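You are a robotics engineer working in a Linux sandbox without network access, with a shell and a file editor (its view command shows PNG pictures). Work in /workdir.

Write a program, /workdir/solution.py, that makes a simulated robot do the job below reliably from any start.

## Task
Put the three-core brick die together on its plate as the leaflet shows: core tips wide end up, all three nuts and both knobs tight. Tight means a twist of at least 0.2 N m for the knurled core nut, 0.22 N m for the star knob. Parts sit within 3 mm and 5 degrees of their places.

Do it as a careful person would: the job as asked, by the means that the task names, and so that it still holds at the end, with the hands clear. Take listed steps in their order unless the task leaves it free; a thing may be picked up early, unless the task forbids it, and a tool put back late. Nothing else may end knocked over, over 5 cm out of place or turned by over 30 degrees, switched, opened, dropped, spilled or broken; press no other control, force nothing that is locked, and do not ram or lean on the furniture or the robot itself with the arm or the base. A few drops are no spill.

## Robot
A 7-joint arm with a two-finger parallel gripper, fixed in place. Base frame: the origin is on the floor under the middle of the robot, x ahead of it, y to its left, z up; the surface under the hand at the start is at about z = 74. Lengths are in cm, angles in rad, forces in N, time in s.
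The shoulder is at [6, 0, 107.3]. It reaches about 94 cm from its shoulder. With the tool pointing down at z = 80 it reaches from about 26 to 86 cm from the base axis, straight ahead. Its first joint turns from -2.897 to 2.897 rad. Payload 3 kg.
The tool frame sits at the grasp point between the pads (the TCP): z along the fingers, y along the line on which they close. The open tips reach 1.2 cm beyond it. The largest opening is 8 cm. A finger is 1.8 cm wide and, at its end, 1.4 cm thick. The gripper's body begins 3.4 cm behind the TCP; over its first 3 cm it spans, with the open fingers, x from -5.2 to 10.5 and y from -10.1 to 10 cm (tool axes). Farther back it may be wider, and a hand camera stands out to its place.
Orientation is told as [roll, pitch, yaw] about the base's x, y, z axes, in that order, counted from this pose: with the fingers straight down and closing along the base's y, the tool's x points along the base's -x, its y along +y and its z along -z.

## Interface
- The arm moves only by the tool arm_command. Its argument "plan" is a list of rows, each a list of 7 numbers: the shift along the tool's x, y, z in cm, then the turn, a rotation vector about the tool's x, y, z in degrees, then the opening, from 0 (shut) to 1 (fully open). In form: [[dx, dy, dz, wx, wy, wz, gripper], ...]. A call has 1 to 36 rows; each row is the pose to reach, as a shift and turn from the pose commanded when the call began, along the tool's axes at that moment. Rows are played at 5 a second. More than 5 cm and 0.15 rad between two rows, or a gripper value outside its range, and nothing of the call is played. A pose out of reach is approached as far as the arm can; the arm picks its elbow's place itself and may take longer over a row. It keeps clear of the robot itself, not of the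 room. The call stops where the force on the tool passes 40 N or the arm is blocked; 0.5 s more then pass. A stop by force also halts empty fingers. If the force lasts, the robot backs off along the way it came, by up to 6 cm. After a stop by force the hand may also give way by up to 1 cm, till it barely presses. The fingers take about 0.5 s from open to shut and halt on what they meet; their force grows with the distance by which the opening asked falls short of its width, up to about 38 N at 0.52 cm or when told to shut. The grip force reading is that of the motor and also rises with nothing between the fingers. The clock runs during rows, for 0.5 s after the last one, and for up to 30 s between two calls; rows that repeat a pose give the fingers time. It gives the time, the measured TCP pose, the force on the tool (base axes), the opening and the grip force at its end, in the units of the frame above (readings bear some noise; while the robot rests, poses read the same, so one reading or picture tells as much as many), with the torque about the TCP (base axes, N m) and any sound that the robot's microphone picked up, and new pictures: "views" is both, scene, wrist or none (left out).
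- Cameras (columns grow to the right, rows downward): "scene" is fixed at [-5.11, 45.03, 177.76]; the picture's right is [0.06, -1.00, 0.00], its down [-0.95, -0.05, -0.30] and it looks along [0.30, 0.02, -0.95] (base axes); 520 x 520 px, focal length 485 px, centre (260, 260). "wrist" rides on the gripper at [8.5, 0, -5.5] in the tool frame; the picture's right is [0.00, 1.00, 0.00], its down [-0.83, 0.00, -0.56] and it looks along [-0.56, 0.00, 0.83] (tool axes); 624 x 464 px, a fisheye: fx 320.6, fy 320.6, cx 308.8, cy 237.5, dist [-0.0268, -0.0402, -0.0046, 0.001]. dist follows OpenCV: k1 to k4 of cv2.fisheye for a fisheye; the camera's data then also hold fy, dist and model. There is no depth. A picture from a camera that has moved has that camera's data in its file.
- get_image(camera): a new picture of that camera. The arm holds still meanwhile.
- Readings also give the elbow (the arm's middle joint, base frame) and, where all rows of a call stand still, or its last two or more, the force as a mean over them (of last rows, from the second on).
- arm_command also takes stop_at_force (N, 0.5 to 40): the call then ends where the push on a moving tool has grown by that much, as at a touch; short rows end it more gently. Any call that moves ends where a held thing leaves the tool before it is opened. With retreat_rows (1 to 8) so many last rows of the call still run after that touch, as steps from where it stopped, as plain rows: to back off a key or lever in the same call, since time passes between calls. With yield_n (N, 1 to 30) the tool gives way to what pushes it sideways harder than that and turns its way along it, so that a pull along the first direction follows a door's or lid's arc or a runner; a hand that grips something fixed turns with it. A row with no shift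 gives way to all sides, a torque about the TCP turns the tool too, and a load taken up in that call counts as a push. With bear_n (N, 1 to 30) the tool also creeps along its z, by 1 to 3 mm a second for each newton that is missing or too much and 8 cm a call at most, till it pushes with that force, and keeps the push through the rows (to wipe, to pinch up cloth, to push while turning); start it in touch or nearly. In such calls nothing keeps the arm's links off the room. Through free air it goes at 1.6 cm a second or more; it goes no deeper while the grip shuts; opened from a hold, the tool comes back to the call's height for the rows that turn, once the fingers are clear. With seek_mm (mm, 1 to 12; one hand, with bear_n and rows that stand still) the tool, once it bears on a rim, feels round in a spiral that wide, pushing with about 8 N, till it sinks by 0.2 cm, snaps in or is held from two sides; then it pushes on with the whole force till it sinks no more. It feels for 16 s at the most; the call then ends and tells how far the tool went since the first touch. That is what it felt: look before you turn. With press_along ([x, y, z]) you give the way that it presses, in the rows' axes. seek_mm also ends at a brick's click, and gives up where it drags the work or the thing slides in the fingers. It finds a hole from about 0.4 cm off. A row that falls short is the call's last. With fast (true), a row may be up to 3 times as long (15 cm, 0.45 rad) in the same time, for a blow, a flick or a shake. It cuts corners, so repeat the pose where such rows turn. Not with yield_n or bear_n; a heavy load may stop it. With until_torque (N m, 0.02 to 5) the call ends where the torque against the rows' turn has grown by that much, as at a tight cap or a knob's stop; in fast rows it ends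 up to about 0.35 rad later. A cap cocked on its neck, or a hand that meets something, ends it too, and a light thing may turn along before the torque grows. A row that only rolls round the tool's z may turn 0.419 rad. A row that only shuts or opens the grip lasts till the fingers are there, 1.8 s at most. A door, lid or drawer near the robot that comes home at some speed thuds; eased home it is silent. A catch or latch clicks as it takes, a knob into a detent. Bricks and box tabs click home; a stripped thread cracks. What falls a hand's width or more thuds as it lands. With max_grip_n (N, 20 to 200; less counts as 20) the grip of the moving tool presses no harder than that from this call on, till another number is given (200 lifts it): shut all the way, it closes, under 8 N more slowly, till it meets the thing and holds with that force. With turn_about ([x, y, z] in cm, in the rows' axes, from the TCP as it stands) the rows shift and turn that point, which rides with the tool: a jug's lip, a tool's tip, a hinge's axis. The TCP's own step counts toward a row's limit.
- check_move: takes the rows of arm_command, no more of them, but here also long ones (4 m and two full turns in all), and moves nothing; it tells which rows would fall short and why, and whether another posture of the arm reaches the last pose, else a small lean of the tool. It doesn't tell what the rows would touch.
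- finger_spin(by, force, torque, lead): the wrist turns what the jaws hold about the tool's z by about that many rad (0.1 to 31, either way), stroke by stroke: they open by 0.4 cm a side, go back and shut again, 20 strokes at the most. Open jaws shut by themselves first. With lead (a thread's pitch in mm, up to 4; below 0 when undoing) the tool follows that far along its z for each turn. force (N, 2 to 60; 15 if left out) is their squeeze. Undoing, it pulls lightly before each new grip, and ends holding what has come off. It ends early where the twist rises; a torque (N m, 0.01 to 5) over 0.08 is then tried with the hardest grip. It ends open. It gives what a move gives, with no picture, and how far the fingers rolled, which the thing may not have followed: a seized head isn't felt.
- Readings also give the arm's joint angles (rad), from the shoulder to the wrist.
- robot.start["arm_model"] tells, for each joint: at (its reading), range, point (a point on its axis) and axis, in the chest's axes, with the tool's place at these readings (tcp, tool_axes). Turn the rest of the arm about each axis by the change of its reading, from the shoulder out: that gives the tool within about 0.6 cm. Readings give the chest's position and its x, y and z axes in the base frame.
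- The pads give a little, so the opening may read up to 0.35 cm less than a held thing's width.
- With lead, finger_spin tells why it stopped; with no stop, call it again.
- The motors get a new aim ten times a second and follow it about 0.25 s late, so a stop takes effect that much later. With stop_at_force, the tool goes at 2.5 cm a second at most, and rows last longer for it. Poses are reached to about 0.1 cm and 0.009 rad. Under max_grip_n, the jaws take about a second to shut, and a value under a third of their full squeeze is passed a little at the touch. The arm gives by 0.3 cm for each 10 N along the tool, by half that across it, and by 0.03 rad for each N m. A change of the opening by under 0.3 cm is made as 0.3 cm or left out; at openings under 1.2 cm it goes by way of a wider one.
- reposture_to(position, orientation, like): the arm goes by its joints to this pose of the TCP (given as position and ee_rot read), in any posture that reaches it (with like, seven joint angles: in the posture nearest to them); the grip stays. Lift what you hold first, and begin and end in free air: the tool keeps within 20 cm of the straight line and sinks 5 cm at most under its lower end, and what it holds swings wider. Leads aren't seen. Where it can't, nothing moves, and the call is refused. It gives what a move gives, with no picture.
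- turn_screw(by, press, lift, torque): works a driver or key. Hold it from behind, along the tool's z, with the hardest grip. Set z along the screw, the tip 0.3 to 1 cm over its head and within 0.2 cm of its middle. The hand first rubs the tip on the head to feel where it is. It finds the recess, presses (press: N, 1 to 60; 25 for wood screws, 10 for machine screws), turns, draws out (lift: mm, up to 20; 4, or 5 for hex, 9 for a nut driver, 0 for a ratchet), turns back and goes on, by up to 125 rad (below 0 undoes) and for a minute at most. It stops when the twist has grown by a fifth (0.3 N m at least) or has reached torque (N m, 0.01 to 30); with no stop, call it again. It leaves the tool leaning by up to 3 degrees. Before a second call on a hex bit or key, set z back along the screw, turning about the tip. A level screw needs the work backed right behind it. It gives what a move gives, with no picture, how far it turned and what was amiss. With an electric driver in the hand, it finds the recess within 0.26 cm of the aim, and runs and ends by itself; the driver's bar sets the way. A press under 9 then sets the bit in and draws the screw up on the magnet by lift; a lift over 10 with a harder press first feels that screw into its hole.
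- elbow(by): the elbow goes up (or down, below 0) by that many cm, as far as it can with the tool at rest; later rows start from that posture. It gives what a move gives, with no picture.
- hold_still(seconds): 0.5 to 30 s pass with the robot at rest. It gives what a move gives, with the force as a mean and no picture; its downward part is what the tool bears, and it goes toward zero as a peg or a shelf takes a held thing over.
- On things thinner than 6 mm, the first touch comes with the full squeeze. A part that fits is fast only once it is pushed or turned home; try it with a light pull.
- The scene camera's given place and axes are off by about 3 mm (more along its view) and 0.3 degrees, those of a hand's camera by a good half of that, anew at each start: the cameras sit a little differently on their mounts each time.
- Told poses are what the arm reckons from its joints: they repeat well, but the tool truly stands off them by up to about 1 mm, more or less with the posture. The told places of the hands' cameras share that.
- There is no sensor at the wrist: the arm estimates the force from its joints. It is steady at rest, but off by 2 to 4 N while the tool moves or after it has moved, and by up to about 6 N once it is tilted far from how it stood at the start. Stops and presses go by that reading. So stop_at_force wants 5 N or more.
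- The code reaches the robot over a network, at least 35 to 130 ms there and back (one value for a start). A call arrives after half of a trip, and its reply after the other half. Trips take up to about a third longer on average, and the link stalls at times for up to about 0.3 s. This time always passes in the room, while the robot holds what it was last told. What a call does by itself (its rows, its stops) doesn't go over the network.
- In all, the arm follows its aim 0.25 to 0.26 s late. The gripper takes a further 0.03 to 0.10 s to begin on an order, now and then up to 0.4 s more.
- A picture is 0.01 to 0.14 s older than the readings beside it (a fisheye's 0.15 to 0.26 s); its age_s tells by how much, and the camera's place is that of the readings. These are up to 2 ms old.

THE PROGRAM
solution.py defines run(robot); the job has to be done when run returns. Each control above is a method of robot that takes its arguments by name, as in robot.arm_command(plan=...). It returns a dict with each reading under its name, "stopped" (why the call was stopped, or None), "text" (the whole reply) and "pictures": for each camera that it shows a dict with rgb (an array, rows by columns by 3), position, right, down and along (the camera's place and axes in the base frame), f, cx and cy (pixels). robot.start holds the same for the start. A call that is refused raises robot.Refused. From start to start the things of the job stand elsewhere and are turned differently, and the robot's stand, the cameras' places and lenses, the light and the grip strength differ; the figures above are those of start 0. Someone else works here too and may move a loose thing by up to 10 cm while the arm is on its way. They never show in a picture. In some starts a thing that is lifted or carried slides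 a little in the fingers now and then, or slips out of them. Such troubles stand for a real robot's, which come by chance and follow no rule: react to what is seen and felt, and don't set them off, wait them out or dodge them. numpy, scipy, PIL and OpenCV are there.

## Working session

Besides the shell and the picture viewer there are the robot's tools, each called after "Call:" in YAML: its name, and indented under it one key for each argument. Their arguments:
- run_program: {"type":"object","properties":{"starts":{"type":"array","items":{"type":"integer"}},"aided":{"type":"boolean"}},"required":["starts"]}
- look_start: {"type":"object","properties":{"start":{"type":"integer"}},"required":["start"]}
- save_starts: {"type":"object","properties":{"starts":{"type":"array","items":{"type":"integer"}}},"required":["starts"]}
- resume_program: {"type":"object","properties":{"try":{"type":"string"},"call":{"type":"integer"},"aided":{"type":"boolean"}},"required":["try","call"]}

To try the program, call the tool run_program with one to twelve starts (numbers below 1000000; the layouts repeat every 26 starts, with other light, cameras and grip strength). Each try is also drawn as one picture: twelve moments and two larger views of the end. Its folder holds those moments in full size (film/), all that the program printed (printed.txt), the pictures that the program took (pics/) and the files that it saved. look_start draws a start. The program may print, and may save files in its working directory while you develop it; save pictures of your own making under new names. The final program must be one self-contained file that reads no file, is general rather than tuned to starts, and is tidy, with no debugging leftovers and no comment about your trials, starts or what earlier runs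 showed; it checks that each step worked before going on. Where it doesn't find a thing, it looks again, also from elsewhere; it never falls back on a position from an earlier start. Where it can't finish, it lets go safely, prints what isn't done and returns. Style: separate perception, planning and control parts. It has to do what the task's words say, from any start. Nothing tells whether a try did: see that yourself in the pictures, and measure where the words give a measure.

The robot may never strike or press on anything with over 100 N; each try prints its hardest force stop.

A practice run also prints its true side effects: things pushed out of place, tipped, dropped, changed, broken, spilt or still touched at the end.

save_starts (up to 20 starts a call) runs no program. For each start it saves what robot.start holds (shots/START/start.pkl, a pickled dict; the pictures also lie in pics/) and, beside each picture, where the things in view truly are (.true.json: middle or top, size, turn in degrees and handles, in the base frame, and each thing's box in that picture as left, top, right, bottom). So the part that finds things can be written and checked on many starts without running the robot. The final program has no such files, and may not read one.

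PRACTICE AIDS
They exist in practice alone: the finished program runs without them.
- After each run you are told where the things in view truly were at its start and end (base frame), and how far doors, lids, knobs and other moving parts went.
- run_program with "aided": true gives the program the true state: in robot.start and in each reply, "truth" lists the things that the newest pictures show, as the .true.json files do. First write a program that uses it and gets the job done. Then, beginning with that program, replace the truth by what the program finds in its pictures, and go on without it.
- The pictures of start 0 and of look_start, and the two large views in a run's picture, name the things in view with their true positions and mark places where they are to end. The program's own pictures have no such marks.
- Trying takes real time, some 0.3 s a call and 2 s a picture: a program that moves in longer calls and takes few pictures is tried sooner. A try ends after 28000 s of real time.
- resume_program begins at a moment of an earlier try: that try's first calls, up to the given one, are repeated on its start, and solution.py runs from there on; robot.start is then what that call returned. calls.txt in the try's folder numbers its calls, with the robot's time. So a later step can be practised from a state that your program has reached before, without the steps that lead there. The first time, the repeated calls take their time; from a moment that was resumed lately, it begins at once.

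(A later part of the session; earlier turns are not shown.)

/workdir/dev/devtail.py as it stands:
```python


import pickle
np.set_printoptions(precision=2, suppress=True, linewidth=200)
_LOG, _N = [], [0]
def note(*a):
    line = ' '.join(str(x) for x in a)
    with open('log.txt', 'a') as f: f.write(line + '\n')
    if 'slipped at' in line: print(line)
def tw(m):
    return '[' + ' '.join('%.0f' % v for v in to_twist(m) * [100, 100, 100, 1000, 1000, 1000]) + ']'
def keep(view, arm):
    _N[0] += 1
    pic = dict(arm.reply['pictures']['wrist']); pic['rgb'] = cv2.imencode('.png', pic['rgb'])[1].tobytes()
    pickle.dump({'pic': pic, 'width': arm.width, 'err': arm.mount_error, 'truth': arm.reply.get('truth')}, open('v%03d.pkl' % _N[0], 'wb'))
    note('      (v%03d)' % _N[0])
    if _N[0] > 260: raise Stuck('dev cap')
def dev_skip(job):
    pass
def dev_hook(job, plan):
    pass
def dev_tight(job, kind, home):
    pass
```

View /workdir/tmp/a.png

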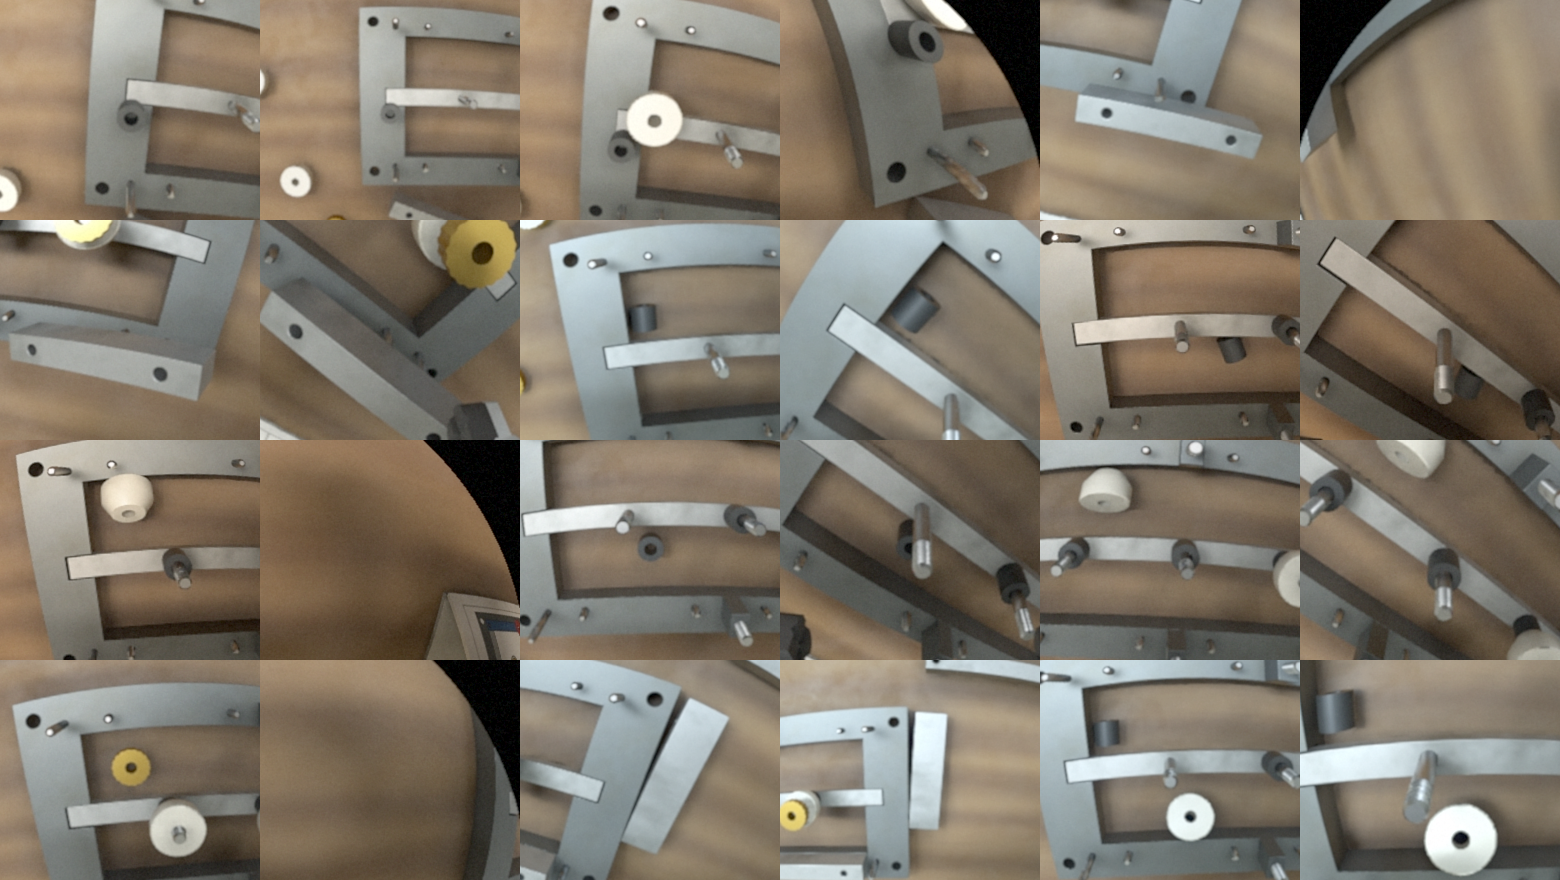

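```bash
cd /workdir && ls && cat build.sh && wc -l src/* && cat src/60_job*
```

```text
build.sh
dev
pics
runs
shots
solution.py
src
start0
tmp
#!/bin/bash
# build.sh dev [extra files] | final
cd /workdir
if [ "$1" = final ]; then cat src/[0-9]*.py | grep -v '#dev$' > solution.py
else shift; cat src/[0-9]*.py dev/devtail.py "$@" > solution.py; fi
python -c "import solution"
  100 src/10_head.py
  224 src/20_shapes.py
   81 src/25_kit.py
  214 src/30_vision.py
  337 src/35_search.py
  117 src/40_bench.py
  336 src/45_plan.py
  139 src/50_arm.py
  394 src/60_job.py
 1942 total
# =============================================================================
# Control: the job
# =============================================================================

SURVEY_Z = 105.0
SURVEY_SPOTS = ((-26, -9), (26, -9), (0, -9), (30, 8), (-30, 8), (0, 8), (46, -6), (-46, -6))
SURVEY_YAWS = (0.0, 1.6, -1.2)
HOME_GAP = 0.16
TRIES = 8


class Job:
    """Finds the parts and mounts them one by one, checking each before the next."""

    def __init__(self, robot):
        self.robot = robot
        self.arm = Arm(robot)
        self.bench = None
        self.held = None
        self.in_hand = None

    # Getting about and looking round

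    def travel(self, goal):
        """Takes the hand, and what it holds, to a pose over whatever stands in the way."""
        arm, bench, goal = self.arm, self.bench, not_too_near(goal)
        body, step = hand_points(max(arm.opening, arm.width)), 3.0
        if self.held:
            body, step = np.vstack([body, apply(self.in_hand, part_points(self.held))]), 1.2
        if bench:
            relief = Relief(bench.models(), 1.5, TABLE_Z + bench.tallest_loose() - 0.6)
        else:
            relief = Relief([], 0, SURVEY_Z - 3)
        unhindered = arm.move(plan_route(arm.aim, arm.wrist_turn, goal, body, relief, step), 1.3 * step)
        if not unhindered or arm.miss(goal) > 0.3 and not (arm.move([goal], step) and arm.miss(goal) < 0.4):
            if bench:
                bench.failures.append(goal)
            raise Setback("the arm did not get to its goal")

    def look_from(self, place, yaw, lean=0.0):
        """A view from near a place; from wherever the arm has got to, if it falls short."""
        try:
            self.travel(hand_pose(within_reach(place, 72), yaw, lean))
        except Slipped:
            raise
        except Setback as setback:
            print(setback)
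        return self.arm.look()

    def find_plate(self, guesses):
        """Looks for the plate at each guess, and then to both sides of the last."""
        sides = [SHOULDER + 55 * heading(bearing(guesses[-1]) + side) for side in (0.5, -0.5, 1, -1)]
        for guess in guesses + sides:
            away = bearing(guess)
            view = self.look_from(np.r_[(guess - 6 * heading(away))[:2], SURVEY_Z], away, 0.25)
            for plate in detect(view, [PLATE], guess, 25):
                note('plate', plate.score, plate.place)  #dev
                behind = plate.pose[:3, 1] @ heading(bearing(plate.place)) > 0
                return Thing(PLATE, plate.footing @ flat_pose(0, 0, 0, 0 if behind else math.pi))
        raise Stuck("the plate was not found")

    def survey(self):
        """Finds the plate and the leaflet, calibrates the wrist camera, and finds the parts."""
        scene = View(self.robot.start["pictures"]["scene"])
        middle = scene.on_level(scene.centre, TABLE_Z)
        plate = self.find_plate([thing.place for thing in detect(scene, [PLATE], middle, 35)] + [middle])
        away = yaw_of(plate.pose) + math.pi / 2
        view = self.look_from(apply(plate.pose, (0, 3, SURVEY_Z - TABLE_Z)), away, 0.2)
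        leaflet = detect_leaflet(view, plate) or Thing(LEAFLET, plate.pose @ flat_pose(0, 18, 0))
        self.bench = Bench(plate, leaflet)
        yaws = away + np.array([-1.3, -0.4, 0.6, 1.6])
        views = [self.look_from(plate.place + 3 * heading(yaw) + (0, 0, 16), yaw) for yaw in yaws]
        self.arm.mount_error, plate.pose = calibrate_mount(views, PLATE.shape, plate.pose)
        note('leaflet', tw(inverse(plate.pose) @ leaflet.pose), 'mount', self.arm.mount_error, 'plate', repr(to_twist(plate.pose).round(4).tolist()).replace(',', ''))  #dev
        self.search(SURVEY_SPOTS, 0.0, lambda: all(self.bench.sure_of(k) >= self.bench.wanted(k) for k in PARTS))

    def search(self, spots, yaw, done):
        """Looks over the table from above one spot after another, until done."""
        bench = self.bench
        yaw += yaw_of(bench.plate.pose) + math.pi / 2
        for spot in spots:
            if done():
                return
            above = apply(bench.plate.pose, (*spot, 26))
            bench.update(self.look_from(above, yaw, 0.2), above + 5 * heading(yaw), 27)
            note('  survey', spot, [len(bench.of_kind(k)) for k in PARTS])  #dev

    def search_for(self, kind, round_number):
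        """Looks for a missing part, which may have fallen over, from the nearest spots first."""
        bench = self.bench
        here = apply(inverse(bench.plate.pose), self.arm.tool[:3, 3])
        if round_number:
            bench.fallen.add(kind)
        spots = [tuple(here[:2])] + sorted(SURVEY_SPOTS, key=lambda spot: distance(spot, here))
        self.search(spots, SURVEY_YAWS[round_number % len(SURVEY_YAWS)], lambda: bench.sure_of(kind))

    def fit_plate(self, view, seat):
        """The plate as this view shows it, most true to the seat; follows it if it has been moved."""
        bench = self.bench
        shape, frame = bench.assembly(), bench.plate.pose @ seat.pose
        freedom = np.array([0.15, 0.15, 0.08, 0.002, 0.002, 0.004])
        fit = fit_pose([view], shape, bench.plate.pose, freedom, (), (5, 3, 2, 2), frame)
        note('      plate %.2f' % fit.support, fit.count, tw(inverse(frame) @ fit.pose @ seat.pose))  #dev
        if fit.support > 0.45:
            return fit.pose
        wide = fit_pose([view], shape, bench.plate.pose, freedom * (5, 5, 1, 1, 1, 8), (), (20, 12, 8, 5, 3, 2), frame)
        if wide.support > max(0.5, fit.support + 0.15):
            bench.plate = Thing(PLATE, wide.pose)
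            return wide.pose
        if fit.support > 0.3:
            return fit.pose
        bench.plate = self.find_plate([bench.plate.place])
        raise Setback("the plate is not where it was")

    # Taking a part and putting it down

    def choose(self, kind):
        """The best grip or push for a part of this kind; looks for one if none is known."""
        bench = self.bench
        for round_number in range(len(SURVEY_YAWS) + 1):
            self.search_for(kind, round_number)
            plan = plan_handling(bench, bench.candidates(), self.arm.yaw)
            if plan and bench.failures_like(plan.tool) <= round_number:
                return plan
            for thing in bench.of_kind(kind):
                thing.score = min(thing.score, SURE_SCORE)
        raise Stuck(f"no {kind.name} was found that can be gripped")

    def approach(self, kind):
        """Goes to look at a loose part from close by; gives the grip or push for it, and the view."""
        arm, bench, confirmed = self.arm, self.bench, None
        for _ in range(TRIES):
            plan = self.choose(kind)
            note('  ', type(plan).__name__, plan.thing.place, 'rest', kind.rests.index(plan.thing.rest), 'r %.0f' % distance(plan.thing.place, SHOULDER), 'turn %.2f' % wrist_turn(plan.tool), hand_angles(plan.tool)[1:], 'open', plan.opening, 'regrips', getattr(plan, 'regrips', 0), 'cost %.1f' % getattr(plan, 'cost', 0))  #dev
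            seen_before = plan.thing is confirmed
            arm.opening = plan.opening
            self.travel(raised(plan.tool, LOOK_HEIGHT))
            view = arm.look()
            bench.update(view, plan.thing.place, 13)
            confirmed = bench.nearest(kind, plan.thing.place, 1.5)
            note('      seen', confirmed and (round(float(confirmed.score), 2), kind.rests.index(confirmed.rest), confirmed.place - plan.thing.place))  #dev
            if confirmed is None or confirmed.score < DOUBTFUL_SCORE and not seen_before:
                bench.failures.append(plan.tool)
                continue
            plan = plan_handling(bench, [confirmed], arm.yaw)
            if plan and arm.miss(raised(plan.tool, LOOK_HEIGHT)) < 5:
                return plan, view
            if plan and seen_before:
                self.travel(raised(plan.tool, LOOK_HEIGHT))
                return plan, view
        raise Setback(f"the {kind.name} was not where it had been seen")

    def lower_fingers(self, plan):
        arm = self.arm
        arm.opening = plan.opening
        arm.move([raised(plan.tool, 5)] * 2, 1.5)
        if not arm.move([plan.tool], 0.5, stop_at_force=12) or arm.miss(plan.tool) > 0.5:
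            raise Setback(f"the fingers did not get down to the {plan.thing.kind.name}")

    def slide(self, push):
        arm = self.arm
        self.lower_fingers(push)
        arm.move([push.end], 0.5, stop_at_force=20)
        way = unit(push.end[:3, 3] - push.tool[:3, 3])
        push.thing.pose = shifted(push.thing.pose, (arm.tool[:3, 3] - push.tool[:3, 3] - 0.5 * way) * (1, 1, 0))
        arm.move([shifted(arm.aim, -0.4 * way)], 0.5)
        arm.rise(LOOK_HEIGHT)

    def take(self, grip, view):
        arm, bench, thing = self.arm, self.bench, grip.thing
        kind = thing.kind
        self.lower_fingers(grip)
        bench.loose.remove(thing)
        close, others = arm.look(), bench.models()
        freedom = np.array([0.3, 0.3, 0.1, 0, 0, 0.03 * bool(thing.rest.period)])
        fit = fit_pose([view, close], kind.shape, thing.pose, freedom, others, (4, 3, 2, 2), thing.footing)
        still = fit_pose([close], kind.shape, fit.pose, freedom / 10, others, (2,), thing.footing)
        note('      at part %.2f %.2f' % (fit.support, still.support), tw(inverse(thing.pose) @ fit.pose))  #dev
        if still.support < 0.3:
            raise Setback(f"the {kind.name} is not between the fingers")
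        arm.shut()
        note('      width', arm.width, grip.width)  #dev
        narrowest = min(grip.width, *kind.size) if grip.regrips else grip.width
        if not narrowest - 0.45 < arm.width < grip.width + 0.3:
            arm.open(grip.opening)
            raise Setback(f"the fingers did not shut on the {kind.name}")
        self.held, self.in_hand = kind, settle_in_jaws(kind, inverse(close.tool) @ fit.pose)

    def let_go(self):
        self.held = None
        self.arm.open(self.arm.width + 1.4)

    def look_at_held(self):
        """Finds how the part sits in the jaws; gives the view, and whether the part was made out."""
        view = self.arm.look()
        fit = fit_in_hand(view, self.held, self.in_hand)
        self.in_hand = inverse(view.tool) @ fit.pose
        view.hand.append((self.held.shape, fit.pose))
        return view, fit.support > 0.3

    def put_aside(self):
        """Sets the held part down on a free place within easy reach, as upright as the hand can."""
        arm, bench, kind, hover = self.arm, self.bench, self.held, None
        for _ in range(4):
            plan = plan_putting_down(bench, kind, self.in_hand, arm.tool)
            if plan is None:
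                raise Stuck(f"there is no free place for the {kind.name}")
            put, thing = plan
            note('   aside', thing.place, 'rest', kind.rests.index(thing.rest), 'turn %.2f' % wrist_turn(put), hand_angles(put)[1:], plan_landing(kind, self.in_hand))  #dev
            arrived, hover = hover is not None and arm.miss(raised(put, 3)) < 3, raised(put, 3)
            if arrived:
                break
            self.travel(hover)
            bench.update(self.look_at_held()[0], thing.place, 12)
        arm.move([raised(put, 1.5)] * 2, 0.5)
        arm.move([raised(put, -0.1)], 0.3, stop_at_force=10)
        note('      put %.2f' % (arm.tool - put)[2, 3])  #dev
        self.let_go()
        bench.loose.append(thing)
        if thing.rest is not kind.upright:
            bench.fallen.add(kind)
        arm.rise(LOOK_HEIGHT)

    def fetch(self, kind):
        """Gets a part of this kind into a grip for mounting, by way of better places if need be."""
        for _ in range(TRIES):
            plan, view = self.approach(kind)
            self.bench.failures.append(plan.tool)
            if isinstance(plan, Push):
                self.slide(plan)
                continue
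            self.take(plan, view)
            self.bench.failures.pop()
            dev_hook(self, plan)  #dev
            if not plan.regrips:
                return
            self.put_aside()
        raise Setback(f"the {kind.name} could not be gripped upright")

    # Mounting

    def offset(self, home):
        """Where the held part is, counted from the pose home."""
        return (inverse(home) @ self.arm.tool @ self.in_hand)[:3, 3]

    def aim_at(self, seat):
        """Looks at the held part and the plate; gives the plate's pose and the part's on its seat."""
        view, made_out = self.look_at_held()
        pitch = math.acos(min(1.0, -self.in_hand[2, 2]))
        if not made_out or pitch > (0.05 if seat.thread else 0.1):
            raise Askew(f"the {seat.kind.name} sits askew in the fingers")
        plate = self.fit_plate(view, seat)
        return plate, turned_like(plate @ seat.pose, seat.kind, view.tool @ self.in_hand)

    def press_home(self, seat, plate, home):
        """Lowers the held part over its guides, feeling for them where it is held up."""
        arm, poses = self.arm, way_in(seat, plate, home, self.in_hand)
        arm.move([poses[0]] * 2, 0.5)
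        arm.move(poses[1:], 0.3, stop_at_force=14)
        gaps = [math.inf, self.offset(home)[2] - seat.thread]
        note('      down %.2f' % gaps[-1], arm.reply['ft_force'], self.offset(home))  #dev
        while HOME_GAP < gaps[-1] < gaps[-2] - 0.1:
            arm.feel_in()
            gaps.append(self.offset(home)[2] - seat.thread)
            note('      felt %.2f' % gaps[-1], arm.reply['ft_force'], self.offset(home))  #dev
        return gaps[-1] <= HOME_GAP

    def insert(self, seat):
        """Brings the held part down on its seat, or on to its thread; gives the seat's pose."""
        arm, bench = self.arm, self.bench
        for tries_left in (3, 2, 1, 0):
            offset = self.offset(bench.plate.pose @ seat.pose)
            if math.hypot(*offset[:2]) < 0.8 and offset[2] < seat.guide + 0.3:
                _, home = self.aim_at(seat)
                if self.offset(home)[2] - seat.thread <= HOME_GAP and math.hypot(*self.offset(home)[:2]) < 0.3:
                    return home
                arm.move([raised(arm.aim, seat.guide + HEADROOM - offset[2])], 0.5)
            if tries_left:
                home = bench.plate.pose @ plan_mounting(bench, seat, self.in_hand, arm.yaw)
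                self.travel(raised(way_in(seat, bench.plate.pose, home, self.in_hand)[0], HEADROOM - 0.4))
                plate, home = self.aim_at(seat)
                if self.press_home(seat, plate, home):
                    return home
        raise Askew(f"the {seat.kind.name} did not go on to its seat")

    def tighten(self, kind, home):
        """Screws the part home; tells whether it has twice been felt to take a torque."""
        arm = self.arm
        for _ in range(5):
            stopped = arm.screw()
            if arm.width < 0.8 * kind.size[0]:
                raise Slipped("the part is no longer between the fingers")
            self.held = None
            grip = hand_pose(apply(home, (0, 0, kind.grip_z + 0.3)), bearing(home[:3, 3]))
            arm.move([grip] * 2, 0.5, stop_at_force=12)
            if (stopped or arm.twist(SEATED_TORQUE)) and (arm.twist(FULL_TORQUE) or arm.twist(SEATED_TORQUE)):
                return True
        return False

    def find_on_seat(self, seat):
        """The part that is on a seat or its guides, and whether it is down; looks from two sides."""
        arm, bench, kind = self.arm, self.bench, seat.kind
        above = apply(bench.plate.pose @ seat.pose, (0, 0, kind.grip_z + LOOK_HEIGHT))
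        yaw, caught = yaw_of(bench.plate.pose) + math.pi / 2, None
        for swing in (None, 0.7, -0.7):
            if swing or distance(arm.tool[:3, 3], above) > 4:
                self.travel(hand_pose(above, yaw + (swing or 0)))
            view = arm.look()
            plate = self.fit_plate(view, seat)
            fit = fit_on_seat(view, kind, plate @ seat.pose, seat.guide, [(bench.assembly(), plate)])
            off = to_twist(inverse(plate @ seat.pose) @ fit.pose)
            note('      sits %.2f' % fit.support, fit.count, tw(from_twist(off)))  #dev
            if fit.support > 0.5 and np.abs(off[:3]).max() < 0.2:
                return Thing(kind, fit.pose, fit.support), True
            if fit.support > 0.6:
                caught = Thing(kind, fit.pose, 1.0)
        return caught, False

    def look_for_lost(self, seat):
        """Looks for a part that has left the fingers: on the table around, and on its seat."""
        arm, bench, place = self.arm, self.bench, self.arm.tool[:3, 3]
        note('   slipped at', arm.reply['time'], place, 'plate frame', apply(inverse(bench.plate.pose), place))  #dev
        self.held = None
        bench.fallen.add(seat.kind)
        arm.rise(max(2.0, TABLE_Z + 16 - place[2]))
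        arm.open(FULL_OPENING)
        yaw = bearing(place)
        bench.update(self.look_from(np.r_[(place + 3 * heading(yaw))[:2], TABLE_Z + 18], yaw), place, 20)
        if distance(place, apply(bench.plate.pose, seat.pose[:3, 3])) < 5:
            bench.loose += filter(None, self.find_on_seat(seat)[:1])

    def try_to_mount(self, seat, setback):
        """One try at a step, after mending what the last setback left behind."""
        arm, bench, kind = self.arm, self.bench, seat.kind
        if isinstance(setback, Slipped):
            self.look_for_lost(seat)
        elif isinstance(setback, Askew):
            self.put_aside()
        elif setback and not self.held:
            arm.rise(LOOK_HEIGHT)
            bench.update(arm.look(), arm.tool[:3, 3], 13)
        if not self.held:
            self.fetch(kind)
        home = self.insert(seat)
        if seat.thread:
            fast = self.tighten(kind, home)
        else:
            fast = True
            self.let_go()
        arm.rise(LOOK_HEIGHT)
        part, down = self.find_on_seat(seat)
        if part is None:
            raise Slipped("the part is not on its seat")
        if not (down and fast):
            bench.loose.append(part)
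            raise Setback(f"the {kind.name} is not {'tight' if down else 'down on its seat'}")

    def mount(self, seat):
        last_setback = None
        for _ in range(TRIES):
            try:
                self.try_to_mount(seat, last_setback)
                return self.bench.fill(seat)
            except Setback as setback:
                print(f"Trying again at the {seat.kind.name}: {setback}.")
                note('SETBACK', setback)  #dev
                last_setback = setback
        raise Stuck(f"the {seat.kind.name} could not be mounted")

    def work(self):
        self.survey()
        dev_skip(self)  #dev
        for seat in list(self.bench.open_seats):
            note(seat.kind.name, seat.pose[:2, 3], 't', self.arm.reply['time'])  #dev
            self.mount(seat)

    def withdraw(self):
        """Sets down whatever is still in the hand, and takes the hand clear."""
        if self.held and self.arm.held_width:
            with suppress(Setback, Stuck):
                self.put_aside()
        with suppress(Setback):
            self.arm.rise(8)


def run(robot):
    job = Job(robot)
    try:
        job.work()
        print("The die is assembled, with its nuts and knobs tight.")
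    except (Stuck, Setback, robot.Refused) as trouble:
        seats = job.bench.open_seats if job.bench else leaflet_steps()
        print(f"Stopped: {trouble}. Not mounted: {', '.join(seat.kind.name for seat in seats)}.")
    job.withdraw()
```

```bash
cd /workdir && cat src/35_search* src/40_bench*
```

```text
# =============================================================================
# Perception: finding things
# =============================================================================

UNKNOWN = np.float32(0.3)
LEAST_SCORE, DOUBTFUL_SCORE, SURE_SCORE = 0.36, 0.48, 0.55


class Thing:
    """A part, the plate or the leaflet at a pose, with the score of the evidence for it.

    A lodged part is on the die, where its colour does not tell it from what is behind.
    """

    def __init__(self, kind, place, score=0.0, lodged=False):
        if kind.reversible and place[2, 2] < -0.5:
            place = place @ pose(2 * kind.middle, turn(ON_HEAD))
        self.kind, self.pose, self.score, self.lodged = kind, place, score, lodged

    @property
    def place(self):
        return apply(self.pose, self.kind.middle)

    @property
    def model(self):
        return self.kind.shape, self.pose

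    @property
    def rest(self):
        return self.kind.rests[self.kind.angles_to_rests(self.pose[2, :3]).argmin()]

    @property
    def footing(self):
        """The level frame on the table under the thing's middle, from which its rest is counted."""
        rest = self.rest
        axis = 2 if rest.lying else 0
        yaw = azimuth(self.pose[:3, axis]) - azimuth(rest.pose[:3, axis])
        return flat_pose(*self.place[:2], TABLE_Z, yaw)


def ramp(values, zero, one):
    return ((values - zero) / (one - zero)).clip(0, 1).astype(np.float32)


def colour_maps(view):
    """How well each pixel fits each colour of the kit, judged against the wooden table."""
    logs = np.log(view.image + 4)
    warm, red = logs[..., 0] - logs[..., 2], logs[..., 0] - logs[..., 1]
    wood = (warm > 0.2) & (warm < 1.0) & (red > 0.06) & (red < 0.45) & (logs[..., 0] > 3.5)
    if wood.any():
        warm, red = warm - np.median(warm[wood]), red - np.median(red[wood])
    light = logs.mean(axis=2)
    around = cv2.medianBlur(view.image.mean(axis=2).astype(np.uint8), 31)
    relative = light - np.log(around + 4.0)
    yellow = warm - 2.2 * red
    grey = ramp(warm, -0.15, -0.33) * ramp(warm, -1.0, -0.8) * ramp(red, 0.1, 0.0)
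    glare = ramp(view.image.max(axis=2), 200, 230) * ramp(red, -0.05, -0.12)
    return {
        "wood": (np.abs(warm) < 0.17) & (np.abs(red) < 0.08) & wood,
        "grey": np.maximum(grey * ramp(yellow, 0.35, 0.2), glare),
        "black": np.maximum(grey * ramp(relative, 0.5, 0.2), ramp(relative, -0.2, -0.5)),
        "blue": ramp(warm, -0.7, -0.95),
        "red": ramp(red, 0.15, 0.3) * ramp(yellow, 0.0, -0.15),
        "brass": np.maximum.reduce([ramp(yellow, 0.1, 0.25) * ramp(red, 0.2, 0.1),
                                    ramp(warm, 0.35, 0.55) * ramp(yellow, -0.2, 0.0), 0.8 * glare]),
    }


def table_outline(view):
    """Points round the largest stretch of bare table that the view shows near the camera."""
    wood = cv2.medianBlur(colour_maps(view)["wood"].astype(np.uint8), 7)
    contours, _ = cv2.findContours(cv2.erode(wood, np.ones((7, 7))), cv2.RETR_EXTERNAL, cv2.CHAIN_APPROX_NONE)
    if not contours:
        return []
    points = view.on_level(max(contours, key=cv2.contourArea)[::5, 0], TABLE_Z)
    return [point[:2] for point in points if distance(point, view.eye) < view.eye[2] - TABLE_Z]


def probes(rest):
    """Points on a thing's top, and groups of points just outside it."""
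    length, width = rest.size[:2] / 2
    if rest.kind is PLATE:
        xs, ys = np.linspace(-1, 1, 9), np.linspace(-1, 1, 5)

        def frame(x, y):
            return [[(x * t, s * y) for t in xs] for s in (-1, 1)] + \
                   [[(s * x, y * t) for t in ys] for s in (-1, 1)]

        inside = sum(frame(16.0, 8.1) + frame(13.6, 6.8), [])
        return np.array(inside), [np.array(group) for group in frame(18, 10) + frame(11.2, 4.4)]
    if rest.kind is LEAFLET:
        rows = [np.array([(x, y) for x in np.linspace(1 - length, length - 1, 11)])
                for y in (-0.8, 0.5, 1.5)]
        ends = [np.array([(s * (length + d), 0.5) for d in (0.8, 2)]) for s in (-1, 1)]
        return np.vstack(rows[1:]), rows[:1] + ends
    if rest.kind.round:
        circle = np.array([heading(k * math.pi / 6)[:2] for k in range(12)])
        inner, outer = min(length, width), math.hypot(length, width * rest.lying)
        inside = np.vstack([circle * (inner - 0.3), circle[::2] * (inner / 2 + 0.1)])
        return inside, np.split(circle * (outer + 0.45), 4)
    xs = np.linspace(0.4 - length, length - 0.4, 9)
    inside = np.array([(x, s * max(width - 0.4, 0.2)) for x in xs for s in (-1, 1)])
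    sides = [np.array([(x, s * (width + 0.6)) for x in xs]) for s in (-1, 1)]
    ends = [np.array([(s * (length + d), 0) for d in (0.6, 1.0)]) for s in (-1, 1)]
    return inside, sides + ends


def colour_peaks(view, likeness, rest, centre, radius, limit):
    """The places and headings at which a thing's outline best matches the colours."""
    kind = rest.kind
    step = 0.2 if kind.round else 0.35 if kind in PARTS else 0.6
    inside, outside = probes(rest)
    pad = int((math.hypot(*rest.size[:2]) / 2 + 2) / step)
    half = int(radius / step)
    axis = np.arange(-half - pad, half + pad + 1) * step
    xs, ys = np.meshgrid(centre[0] + axis, centre[1] + axis, indexing="ij")

    def plane(share):
        pixels = view.project(np.stack([xs, ys, np.full_like(xs, TABLE_Z + share * rest.size[2])], axis=-1))
        values = np.where(view.in_frame(pixels), view.sample(pixels, likeness), UNKNOWN)
        return cv2.GaussianBlur(values, (0, 0), 0.5)

    def at(values, point, spin):
        i, j = np.round(spin @ point / step).astype(int) + pad
        return values[i:i + 2 * half + 1, j:j + 2 * half + 1]

    top, bottom = map(plane, (0.6, 0.3) if kind.round and rest.lying else (1, 0))
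    body, beside = 0.75 * top + 0.25 * bottom, np.minimum(top, bottom)
    best = np.full((2 * half + 1,) * 2, -1, np.float32)
    yaws = np.zeros_like(best)
    for yaw in [0] if kind.round else np.arange(0, kind.period, 1.6 * step / max(rest.size)):
        spin = turn((0, 0, yaw))[:2, :2]
        groups = [sum(at(beside, p, spin) for p in group) / len(group) for group in outside]
        score = sum(at(body, p, spin) for p in inside) / len(inside)
        score -= 0.7 * sum(groups) / len(groups) + 0.3 * np.maximum.reduce(groups)
        yaws[score > best] = yaw
        best = np.maximum(best, score)
    window = np.ones((int(1.2 / step) | 1,) * 2, np.uint8)
    peaks = np.argwhere(((best >= cv2.dilate(best, window)) & (best > 0.3))[1:-1, 1:-1]) + 1
    things = []
    for i, j in sorted(map(tuple, peaks), key=lambda peak: -best[peak])[:20 * limit]:
        footing = flat_pose(xs[i + pad, j + pad], ys[i + pad, j + pad], TABLE_Z, yaws[i, j])
        thing = Thing(kind, footing @ rest.pose)
        if len(things) < limit and not any(overlap(thing, other) for other in things):
            things.append(thing)
    return things


def overlap(first, second):
    """Whether the middle of either thing lies within the other, unless it is on top of it."""
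    if distance(first.place, second.place) > max(first.kind.size + second.kind.size) \
            or abs(first.place[2] - second.place[2]) > (first.rest.size[2] + second.rest.size[2]) / 2 - 0.4:
        return False
    return any((np.abs(apply(inverse(a.footing), b.place)) < a.rest.size / 2 + 0.3)[:2].all()
               for a, b in ((first, second), (second, first)))


def best_fit(view, thing, moves, freedom, others, reaches):
    """The best of the fits that begin at the thing moved by each twist, in a level frame at its middle."""
    frame = pose(thing.place, thing.footing[:3, :3])
    fits = [fit_pose([view], thing.kind.shape, frame @ from_twist(move) @ inverse(frame) @ thing.pose,
                     np.array(freedom), others, reaches, frame @ from_twist(move)) for move in moves]
    return max(fits, key=lambda fit: fit.support)


def refine(view, thing, others, slack):
    """Fits a thing that lies on the table, trying the shifts and turns that its colours leave open."""
    kind, rest = thing.kind, thing.rest
    scale = view.focal[0] / np.linalg.norm(thing.place - view.eye)
    reach = float(np.clip(0.8 * slack * scale, 2, 10))
    reaches = (reach, max(2, 0.6 * reach), max(2, 0.35 * reach), 2)
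    freedom = [slack, slack, *((0.3, 0.005, 0.005) if kind is PLATE else (0.03, 0, 0)), 0.2 * bool(rest.period)]
    if slack < 0.5:
        return best_fit(view, thing, [np.zeros(6)], freedom, others, reaches)
    yaws = np.arange(0, rest.period - 0.01, 0.35 if kind.round else math.pi) if rest.period else [0]
    sideways = [0] if kind.round and rest.period else [0, -slack, slack]
    fit = best_fit(view, thing, [(0, y, 0, 0, 0, yaw) for y in sideways for yaw in yaws], freedom, others, reaches)
    if 0.3 < fit.support < 0.9:
        lengthways = [-1, 1] if kind.round or kind is PLATE else [-3.6, -2.4, -1.2, 1.2, 2.4, 3.6]
        moves = [(x * slack, 0, 0, 0, 0, 0) for x in lengthways]
        other = best_fit(view, Thing(kind, fit.pose), moves, freedom, others, reaches)
        fit = other if other.support > fit.support + 0.02 else fit
    return fit


def refine_propped(view, fit, kind, others):
    """Fits anew a part that may lie on or against other things, raised and tilted."""
    freedom, reaches = (0.6, 0.6, 0.6, 0.2, 0.2 if kind.round else 0.08, 0.2), (12, 8, 5, 3, 2, 2)
    thing = Thing(kind, fit.pose)
    sight = apply(inverse(thing.footing), view.eye)
    tilts = [(0, 0), (0.4, 0), (-0.4, 0)] + ([(0, 0.4), (0, -0.4)] if kind.round else [])
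    moves = [(*(sight * lift / sight[2]), *tilt, 0) for lift in (0.3, 1.1, 2.2, 3.0) for tilt in tilts]
    if not kind.round:
        moves += [(*(sight * lift / sight[2]), 0, side * 2 * lift / kind.size[0], 0)
                  for lift in (0.6, 1.1, 1.6) for side in (-1, 1)]
    propped = best_fit(view, thing, moves, freedom, others, reaches)
    moves = [(x, 0, 0, 0, 0, 0) for x in ((0,) if kind.round else (0, -1, 1, -2, 2))]
    propped = best_fit(view, Thing(kind, propped.pose), moves, freedom, others, reaches[1:])
    lowest = apply(propped.pose, kind.corners)[:, 2].min() - TABLE_Z
    return propped if -0.25 < lowest < 3.5 and propped.support > max(0.55, fit.support + 0.12) else fit


def outline_contrast(fit, shape, likeness, clear):
    """By how much better the colours match just inside a fitted outline than just outside it."""
    edges, back = fit.edges[0], inverse(fit.pose)
    view = edges.view
    scale = view.focal[0] / np.linalg.norm(apply(fit.pose, edges.local) - view.eye, axis=1)
    step = (0.25 * scale).clip(1.8)[:, None] * edges.normals
    pixels = np.vstack([edges.pixels + step, edges.pixels - step])
    inside = shape.hides(apply(back, view.eye), apply(back, view.eye + 300 * view.rays(pixels)), 0.0)
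    values, weights = view.sample(pixels, likeness), view.sample(pixels, clear.astype(np.float32))
    within, without = (((values * weights)[side].sum() + 2 * UNKNOWN) / (weights[side].sum() + 2)
                       for side in (inside, ~inside))
    return float(within - without)


def detect(view, kinds, centre, radius, others=(), known=(), fallen=()):
    """The things of these kinds within radius of centre, best first; known ones get a bonus.

    Things of the kinds in fallen may lie in any way, all others stand upright on the table.
    """
    colours, clear = colour_maps(view), view.clear_pixels(others, TABLE_Z)
    guesses = [(thing, 0.3, 0.1) for thing in known if distance(thing.place, centre) < radius]
    for kind in kinds:
        likeness = np.where(clear, colours[kind.colour], UNKNOWN)
        for rest in kind.rests if kind in fallen else [kind.upright]:
            peaks = colour_peaks(view, likeness, rest, centre, radius, 8)
            guesses += [(thing, 0.6, -0.03 * bool(rest.regrips)) for thing in peaks]

    def scored(kind, fit, bonus):
        if fit.count < 15:
            return Thing(kind, fit.pose)
        contrast = outline_contrast(fit, kind.shape, colours[kind.colour], clear)
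        seen = share_seen(view, Thing(kind, fit.pose), others)
        return Thing(kind, fit.pose, fit.support * min(1.0, 1.25 * contrast) * min(1.0, 2 * seen) ** 2 + bonus)

    fits = [(thing.kind, refine(view, thing, others, slack), bonus) for thing, slack, bonus in guesses]
    found = [scored(*fit) for fit in fits]
    for thing, (kind, fit, bonus) in zip(list(found), fits):
        rivals = [other for other in found if other.score > 0.72 and other.kind.colour == kind.colour]
        if kind in fallen and thing.score > 0.15 and not any(overlap(thing, rival) for rival in rivals):
            found.append(scored(kind, refine_propped(view, fit, kind, others), bonus - 0.05))
    kept = []
    for thing in sorted(found, key=lambda thing: -thing.score):
        if thing.score > LEAST_SCORE and not any(overlap(thing, other) for other in kept):
            kept.append(thing)
    return kept


def detect_leaflet(view, plate):
    """The leaflet's foot behind the plate, or None."""
    clear = view.clear_pixels([plate.model], TABLE_Z)
    likeness = np.where(clear, colour_maps(view)["grey"], UNKNOWN)
    peaks = colour_peaks(view, likeness, LEAFLET.upright, apply(plate.pose, (0, 22, 0)), 15, 5)
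    facing = [peak for peak in peaks if peak.pose[:3, 1] @ plate.pose[:3, 1] > 0.8]
    return facing[0] if facing else None


def block_surface(low, high, step):
    axes = [np.linspace(a, b, 2 + int((b - a) / step)) for a, b in zip(low, high)]
    points = np.array(np.meshgrid(*axes)).reshape(3, -1).T
    return points[((points == low) | (points == high)).any(axis=1)]


@lru_cache(maxsize=None)
def part_points(kind):
    if kind.round:
        return kind.corners
    return np.vstack([block_surface(hull.min(axis=0), hull.max(axis=0), 0.8) for hull in kind.shape.hulls])


def share_seen(view, thing, others):
    return view.sees(apply(thing.pose, part_points(thing.kind)), others).mean()


def fit_in_hand(view, kind, in_hand):
    """How a held part sits in the jaws: as believed, unless the picture shows that it has slid."""
    spins = [flat_pose(0, 0, 0, yaw) for yaw in ((0, -0.35, 0.35) if kind is KNOB else (0,))]
    swivel = 0.2 if kind is KNOB else 0.03 if kind is BRIDGE else 0.0 if kind.round else 0.003

    def best(slides, freedom, reaches):
        starts = [view.tool @ from_twist((x, 0, z, 0, pitch, 0)) @ in_hand @ spin
                  for x, z, pitch in slides for spin in spins]
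        fits = [fit_pose([view], kind.shape, start, np.array([*freedom, swivel]), (), reaches, view.tool)
                for start in starts]
        return max(fits, key=lambda fit: fit.support)

    fit = best([(0, 0, 0)], (0.02, 0.03, 0.02, 0.005, 0.005), (4, 3, 2, 2))
    note('      in hand', kind.name, 'firm %.2f' % fit.support, tw(inverse(view.tool) @ fit.pose @ inverse(in_hand)))  #dev
    for slides in (product([0], (0, 0.3, 0.6), (0, -0.08, 0.08)),
                   product((-1.2, -0.6, 0, 0.6, 1.2), (0, 0.4, 0.8), (0, -0.2, 0.2))):
        loose = best(slides, (0.15, 0.03, 0.3, 0.01, 0.05), (8, 5, 3, 2, 2))
        if loose.support > fit.support + 0.1: note('      SLID %.2f>%.2f' % (fit.support, loose.support), tw(inverse(view.tool) @ loose.pose @ inverse(in_hand)))  #dev
        fit = loose if loose.support > fit.support + 0.1 else fit
        if fit.support > (0.6 if kind.round else 0.8):
            break
    return fit


def fit_on_seat(view, kind, home, guide, others):
    """The best fit of a part at the pose home, or else caught higher up on the guides there."""
    freedom = np.array([0.08, 0.08, 0.3, 0.005, 0.005, 0.2 if kind is KNOB else 0.003])
    spins = (0, -0.35, 0.35) if kind is KNOB else (0,)

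    def best(starts):
        fits = [fit_pose([view], kind.shape, home @ start @ flat_pose(0, 0, 0, spin), freedom, others)
                for start in starts for spin in spins]
        return max(fits, key=lambda fit: fit.support * (fit.count >= 15))

    fit = best([np.eye(4)])
    if fit.support > 0.7:
        return fit
    slants = (0,) if kind.round else (0, -1, 1)
    caught = best([from_twist((0, 0, z, 0, 2 * slant * z / kind.size[0], 0))
                   for z in np.arange(0.4, guide, 0.4) for slant in slants])
    return caught if caught.support > fit.support + 0.15 else fit


def fit_on_die(views, kind, below, others):
    """A part that has dropped over the level pose below and has stayed on top of the die, or None."""
    freedom = np.array([0.6, 0.6, 0.5, 0.15, 0.15 if kind.round else 0.08, 0.15 * bool(kind.period)])
    levels = PLATE_HEIGHT + np.array([0, DOWEL_HEIGHT, 3, 4])
    shifts, yaws = np.arange(-2, 2.1, 1), (0,) if kind.round else (0, -0.2, 0.2)

    def fits(starts, reaches):
        found = [fit_pose(views, kind.shape, start, freedom, others, reaches) for start in starts]
        found = [fit for fit in found if min(share_seen(view, Thing(kind, fit.pose), others) for view in views) > 0.6]
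        return sorted(found, key=lambda fit: -fit.support)

    rough = fits([below @ flat_pose(*start) for start in product(shifts, shifts, levels, yaws)], (10, 5))
    best = fits([fit.pose for fit in rough[:8]], (6, 4, 3, 2, 2))
    note('      on die', [(round(fit.support, 2), fit.count, tw(inverse(below) @ fit.pose)) for fit in best[:3]])  #dev
    if best and best[0].support > 0.55 and best[0].pose[2, 3] > TABLE_Z + 1.2:
        return Thing(kind, best[0].pose, 1.0, lodged=True)
    return None


# =============================================================================
# Planning: the leaflet's steps and what stands on the bench
# =============================================================================

THREAD_START = 0.8


@dataclass(eq=False)
class Seat:
    """A part's place on the plate.

    On its way down the part passes guides that reach guide above the seat, and keeps
    aside by dodge until it is past the post. It comes to a stop thread above the
    seat, and is screwed home from there.
    """
    kind: Kind
    pose: np.ndarray
    guide: float
    thread: float = 0.0
    dodge: tuple = (0.0, 0.0, 0.0)


def leaflet_steps():
    z = PLATE_HEIGHT - NOTCH_DEPTH
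    rod_top, stud_top = z + ROD_TOP, PLATE_HEIGHT + STUD_HEIGHT
    seats = [Seat(BRIDGE, flat_pose(0, 0, z), NOTCH_DEPTH)]
    z += BRIDGE.size[2]
    for kind, thread in ((SLEEVE, 0), (TIP, 0), (NUT, THREAD_START)):
        seats += [Seat(kind, flat_pose(x, 0, z), rod_top - z, thread) for x in (-CORE_PITCH, 0, CORE_PITCH)]
        z += kind.size[2]
    z, sides = PLATE_HEIGHT, (1, -1)
    seats += [Seat(SHORT_LINER, flat_pose(s * LINER_X, t * WALL_Y, z), STUD_HEIGHT, dodge=(0.2 * s, 0, 0))
              for t in sides for s in sides]
    seats += [Seat(LONG_LINER, flat_pose(s * WALL_X, 0, z, math.pi / 2), CORNER_PIN_HEIGHT) for s in sides]
    z += LONG_LINER.size[2]
    seats += [Seat(CLAMP, flat_pose(0, t * WALL_Y, z), stud_top - z) for t in sides]
    z += CLAMP.size[2]
    seats += [Seat(KNOB, flat_pose(0, t * WALL_Y, z), stud_top - z, THREAD_START) for t in sides]
    return seats


class Bench:
    """The plate with the seats that are filled, the leaflet, and the loose parts last seen.

    Parts of the kinds in fallen may lie in any of their rests; failures holds the
    tool poses that did not work out in the present step.
    """

    def __init__(self, plate, leaflet):
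        self.plate, self.leaflet = plate, leaflet
        self.open_seats, self.filled_seats = leaflet_steps(), []
        self.loose, self.fallen, self.failures = [], set(), []
        self.table = apply(plate.pose, PLATE.corners)[:, :2]

    def fill(self, seat):
        self.open_seats.remove(seat)
        self.filled_seats.append(seat)
        self.failures = []

    def assembly(self):
        """The plate and all that is mounted on it, as one shape."""
        shape = Shape()
        shape.add_shape(PLATE.shape, np.eye(4))
        for seat in self.filled_seats:
            shape.add_shape(seat.kind.shape, seat.pose)
        return shape

    def fixtures(self):
        return [(self.assembly(), self.plate.pose), self.leaflet.model]

    def models(self, without=None):
        return self.fixtures() + [thing.model for thing in self.loose if thing is not without]

    def wanted(self, kind):
        return sum(seat.kind is kind for seat in self.open_seats)

    def of_kind(self, kind):
        return [thing for thing in self.loose if thing.kind is kind]

    def candidates(self):
        """The loose parts for the next seat; one that is on its guides already rules out all others."""
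        seat = self.open_seats[0]
        things, place = self.of_kind(seat.kind), apply(self.plate.pose, seat.pose[:3, 3])
        return [thing for thing in things if distance(thing.place, place) < 0.6] or things

    def sure_of(self, kind):
        return sum(thing.score > SURE_SCORE for thing in self.of_kind(kind))

    def nearest(self, kind, place, within):
        near = [thing for thing in self.of_kind(kind) if distance(thing.place, place) < within]
        return min(near, key=lambda thing: distance(thing.place, place), default=None)

    def tallest_loose(self):
        """The height that a part may have which has been moved without being seen."""
        return max([seat.kind.size[2] for seat in self.open_seats], default=0)

    def failures_like(self, tool):
        return sum(np.abs(tool - failure)[:2].max() < 0.4 for failure in self.failures)

    def on_open_table(self, thing):
        """Whether a thing is outside the plate and well inside the table's edge."""
        ends = apply(thing.footing, [(side * thing.rest.size[0] / 2, 0, 0) for side in (-1, 1)])
        inside = min(cv2.pointPolygonTest(self.table, (float(x), float(y)), True) for x, y, _ in ends)
        return inside > (6 if thing.kind.round else 2) and not overlap(thing, self.plate)

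    def update(self, view, centre, radius):
        """Replaces what was known about the parts around centre by what the view shows."""
        fixtures = self.fixtures()
        found = detect(view, list(filter(self.wanted, PARTS)), centre, radius, fixtures, self.loose, self.fallen)
        unseen = [old for old in self.loose if distance(old.place, centre) > radius - 1
                  or share_seen(view, old, self.models(without=old)) < 0.5]
        found = [new for new in found if new.score > 0.65 and share_seen(view, new, fixtures) > 0.5
                 or not any(overlap(new, old) for old in unseen)]
        self.loose = found + [old for old in unseen if not any(overlap(new, old) for new in found)]
        self.table = cv2.convexHull(np.array([*self.table, *table_outline(view)], np.float32))[:, 0]
```

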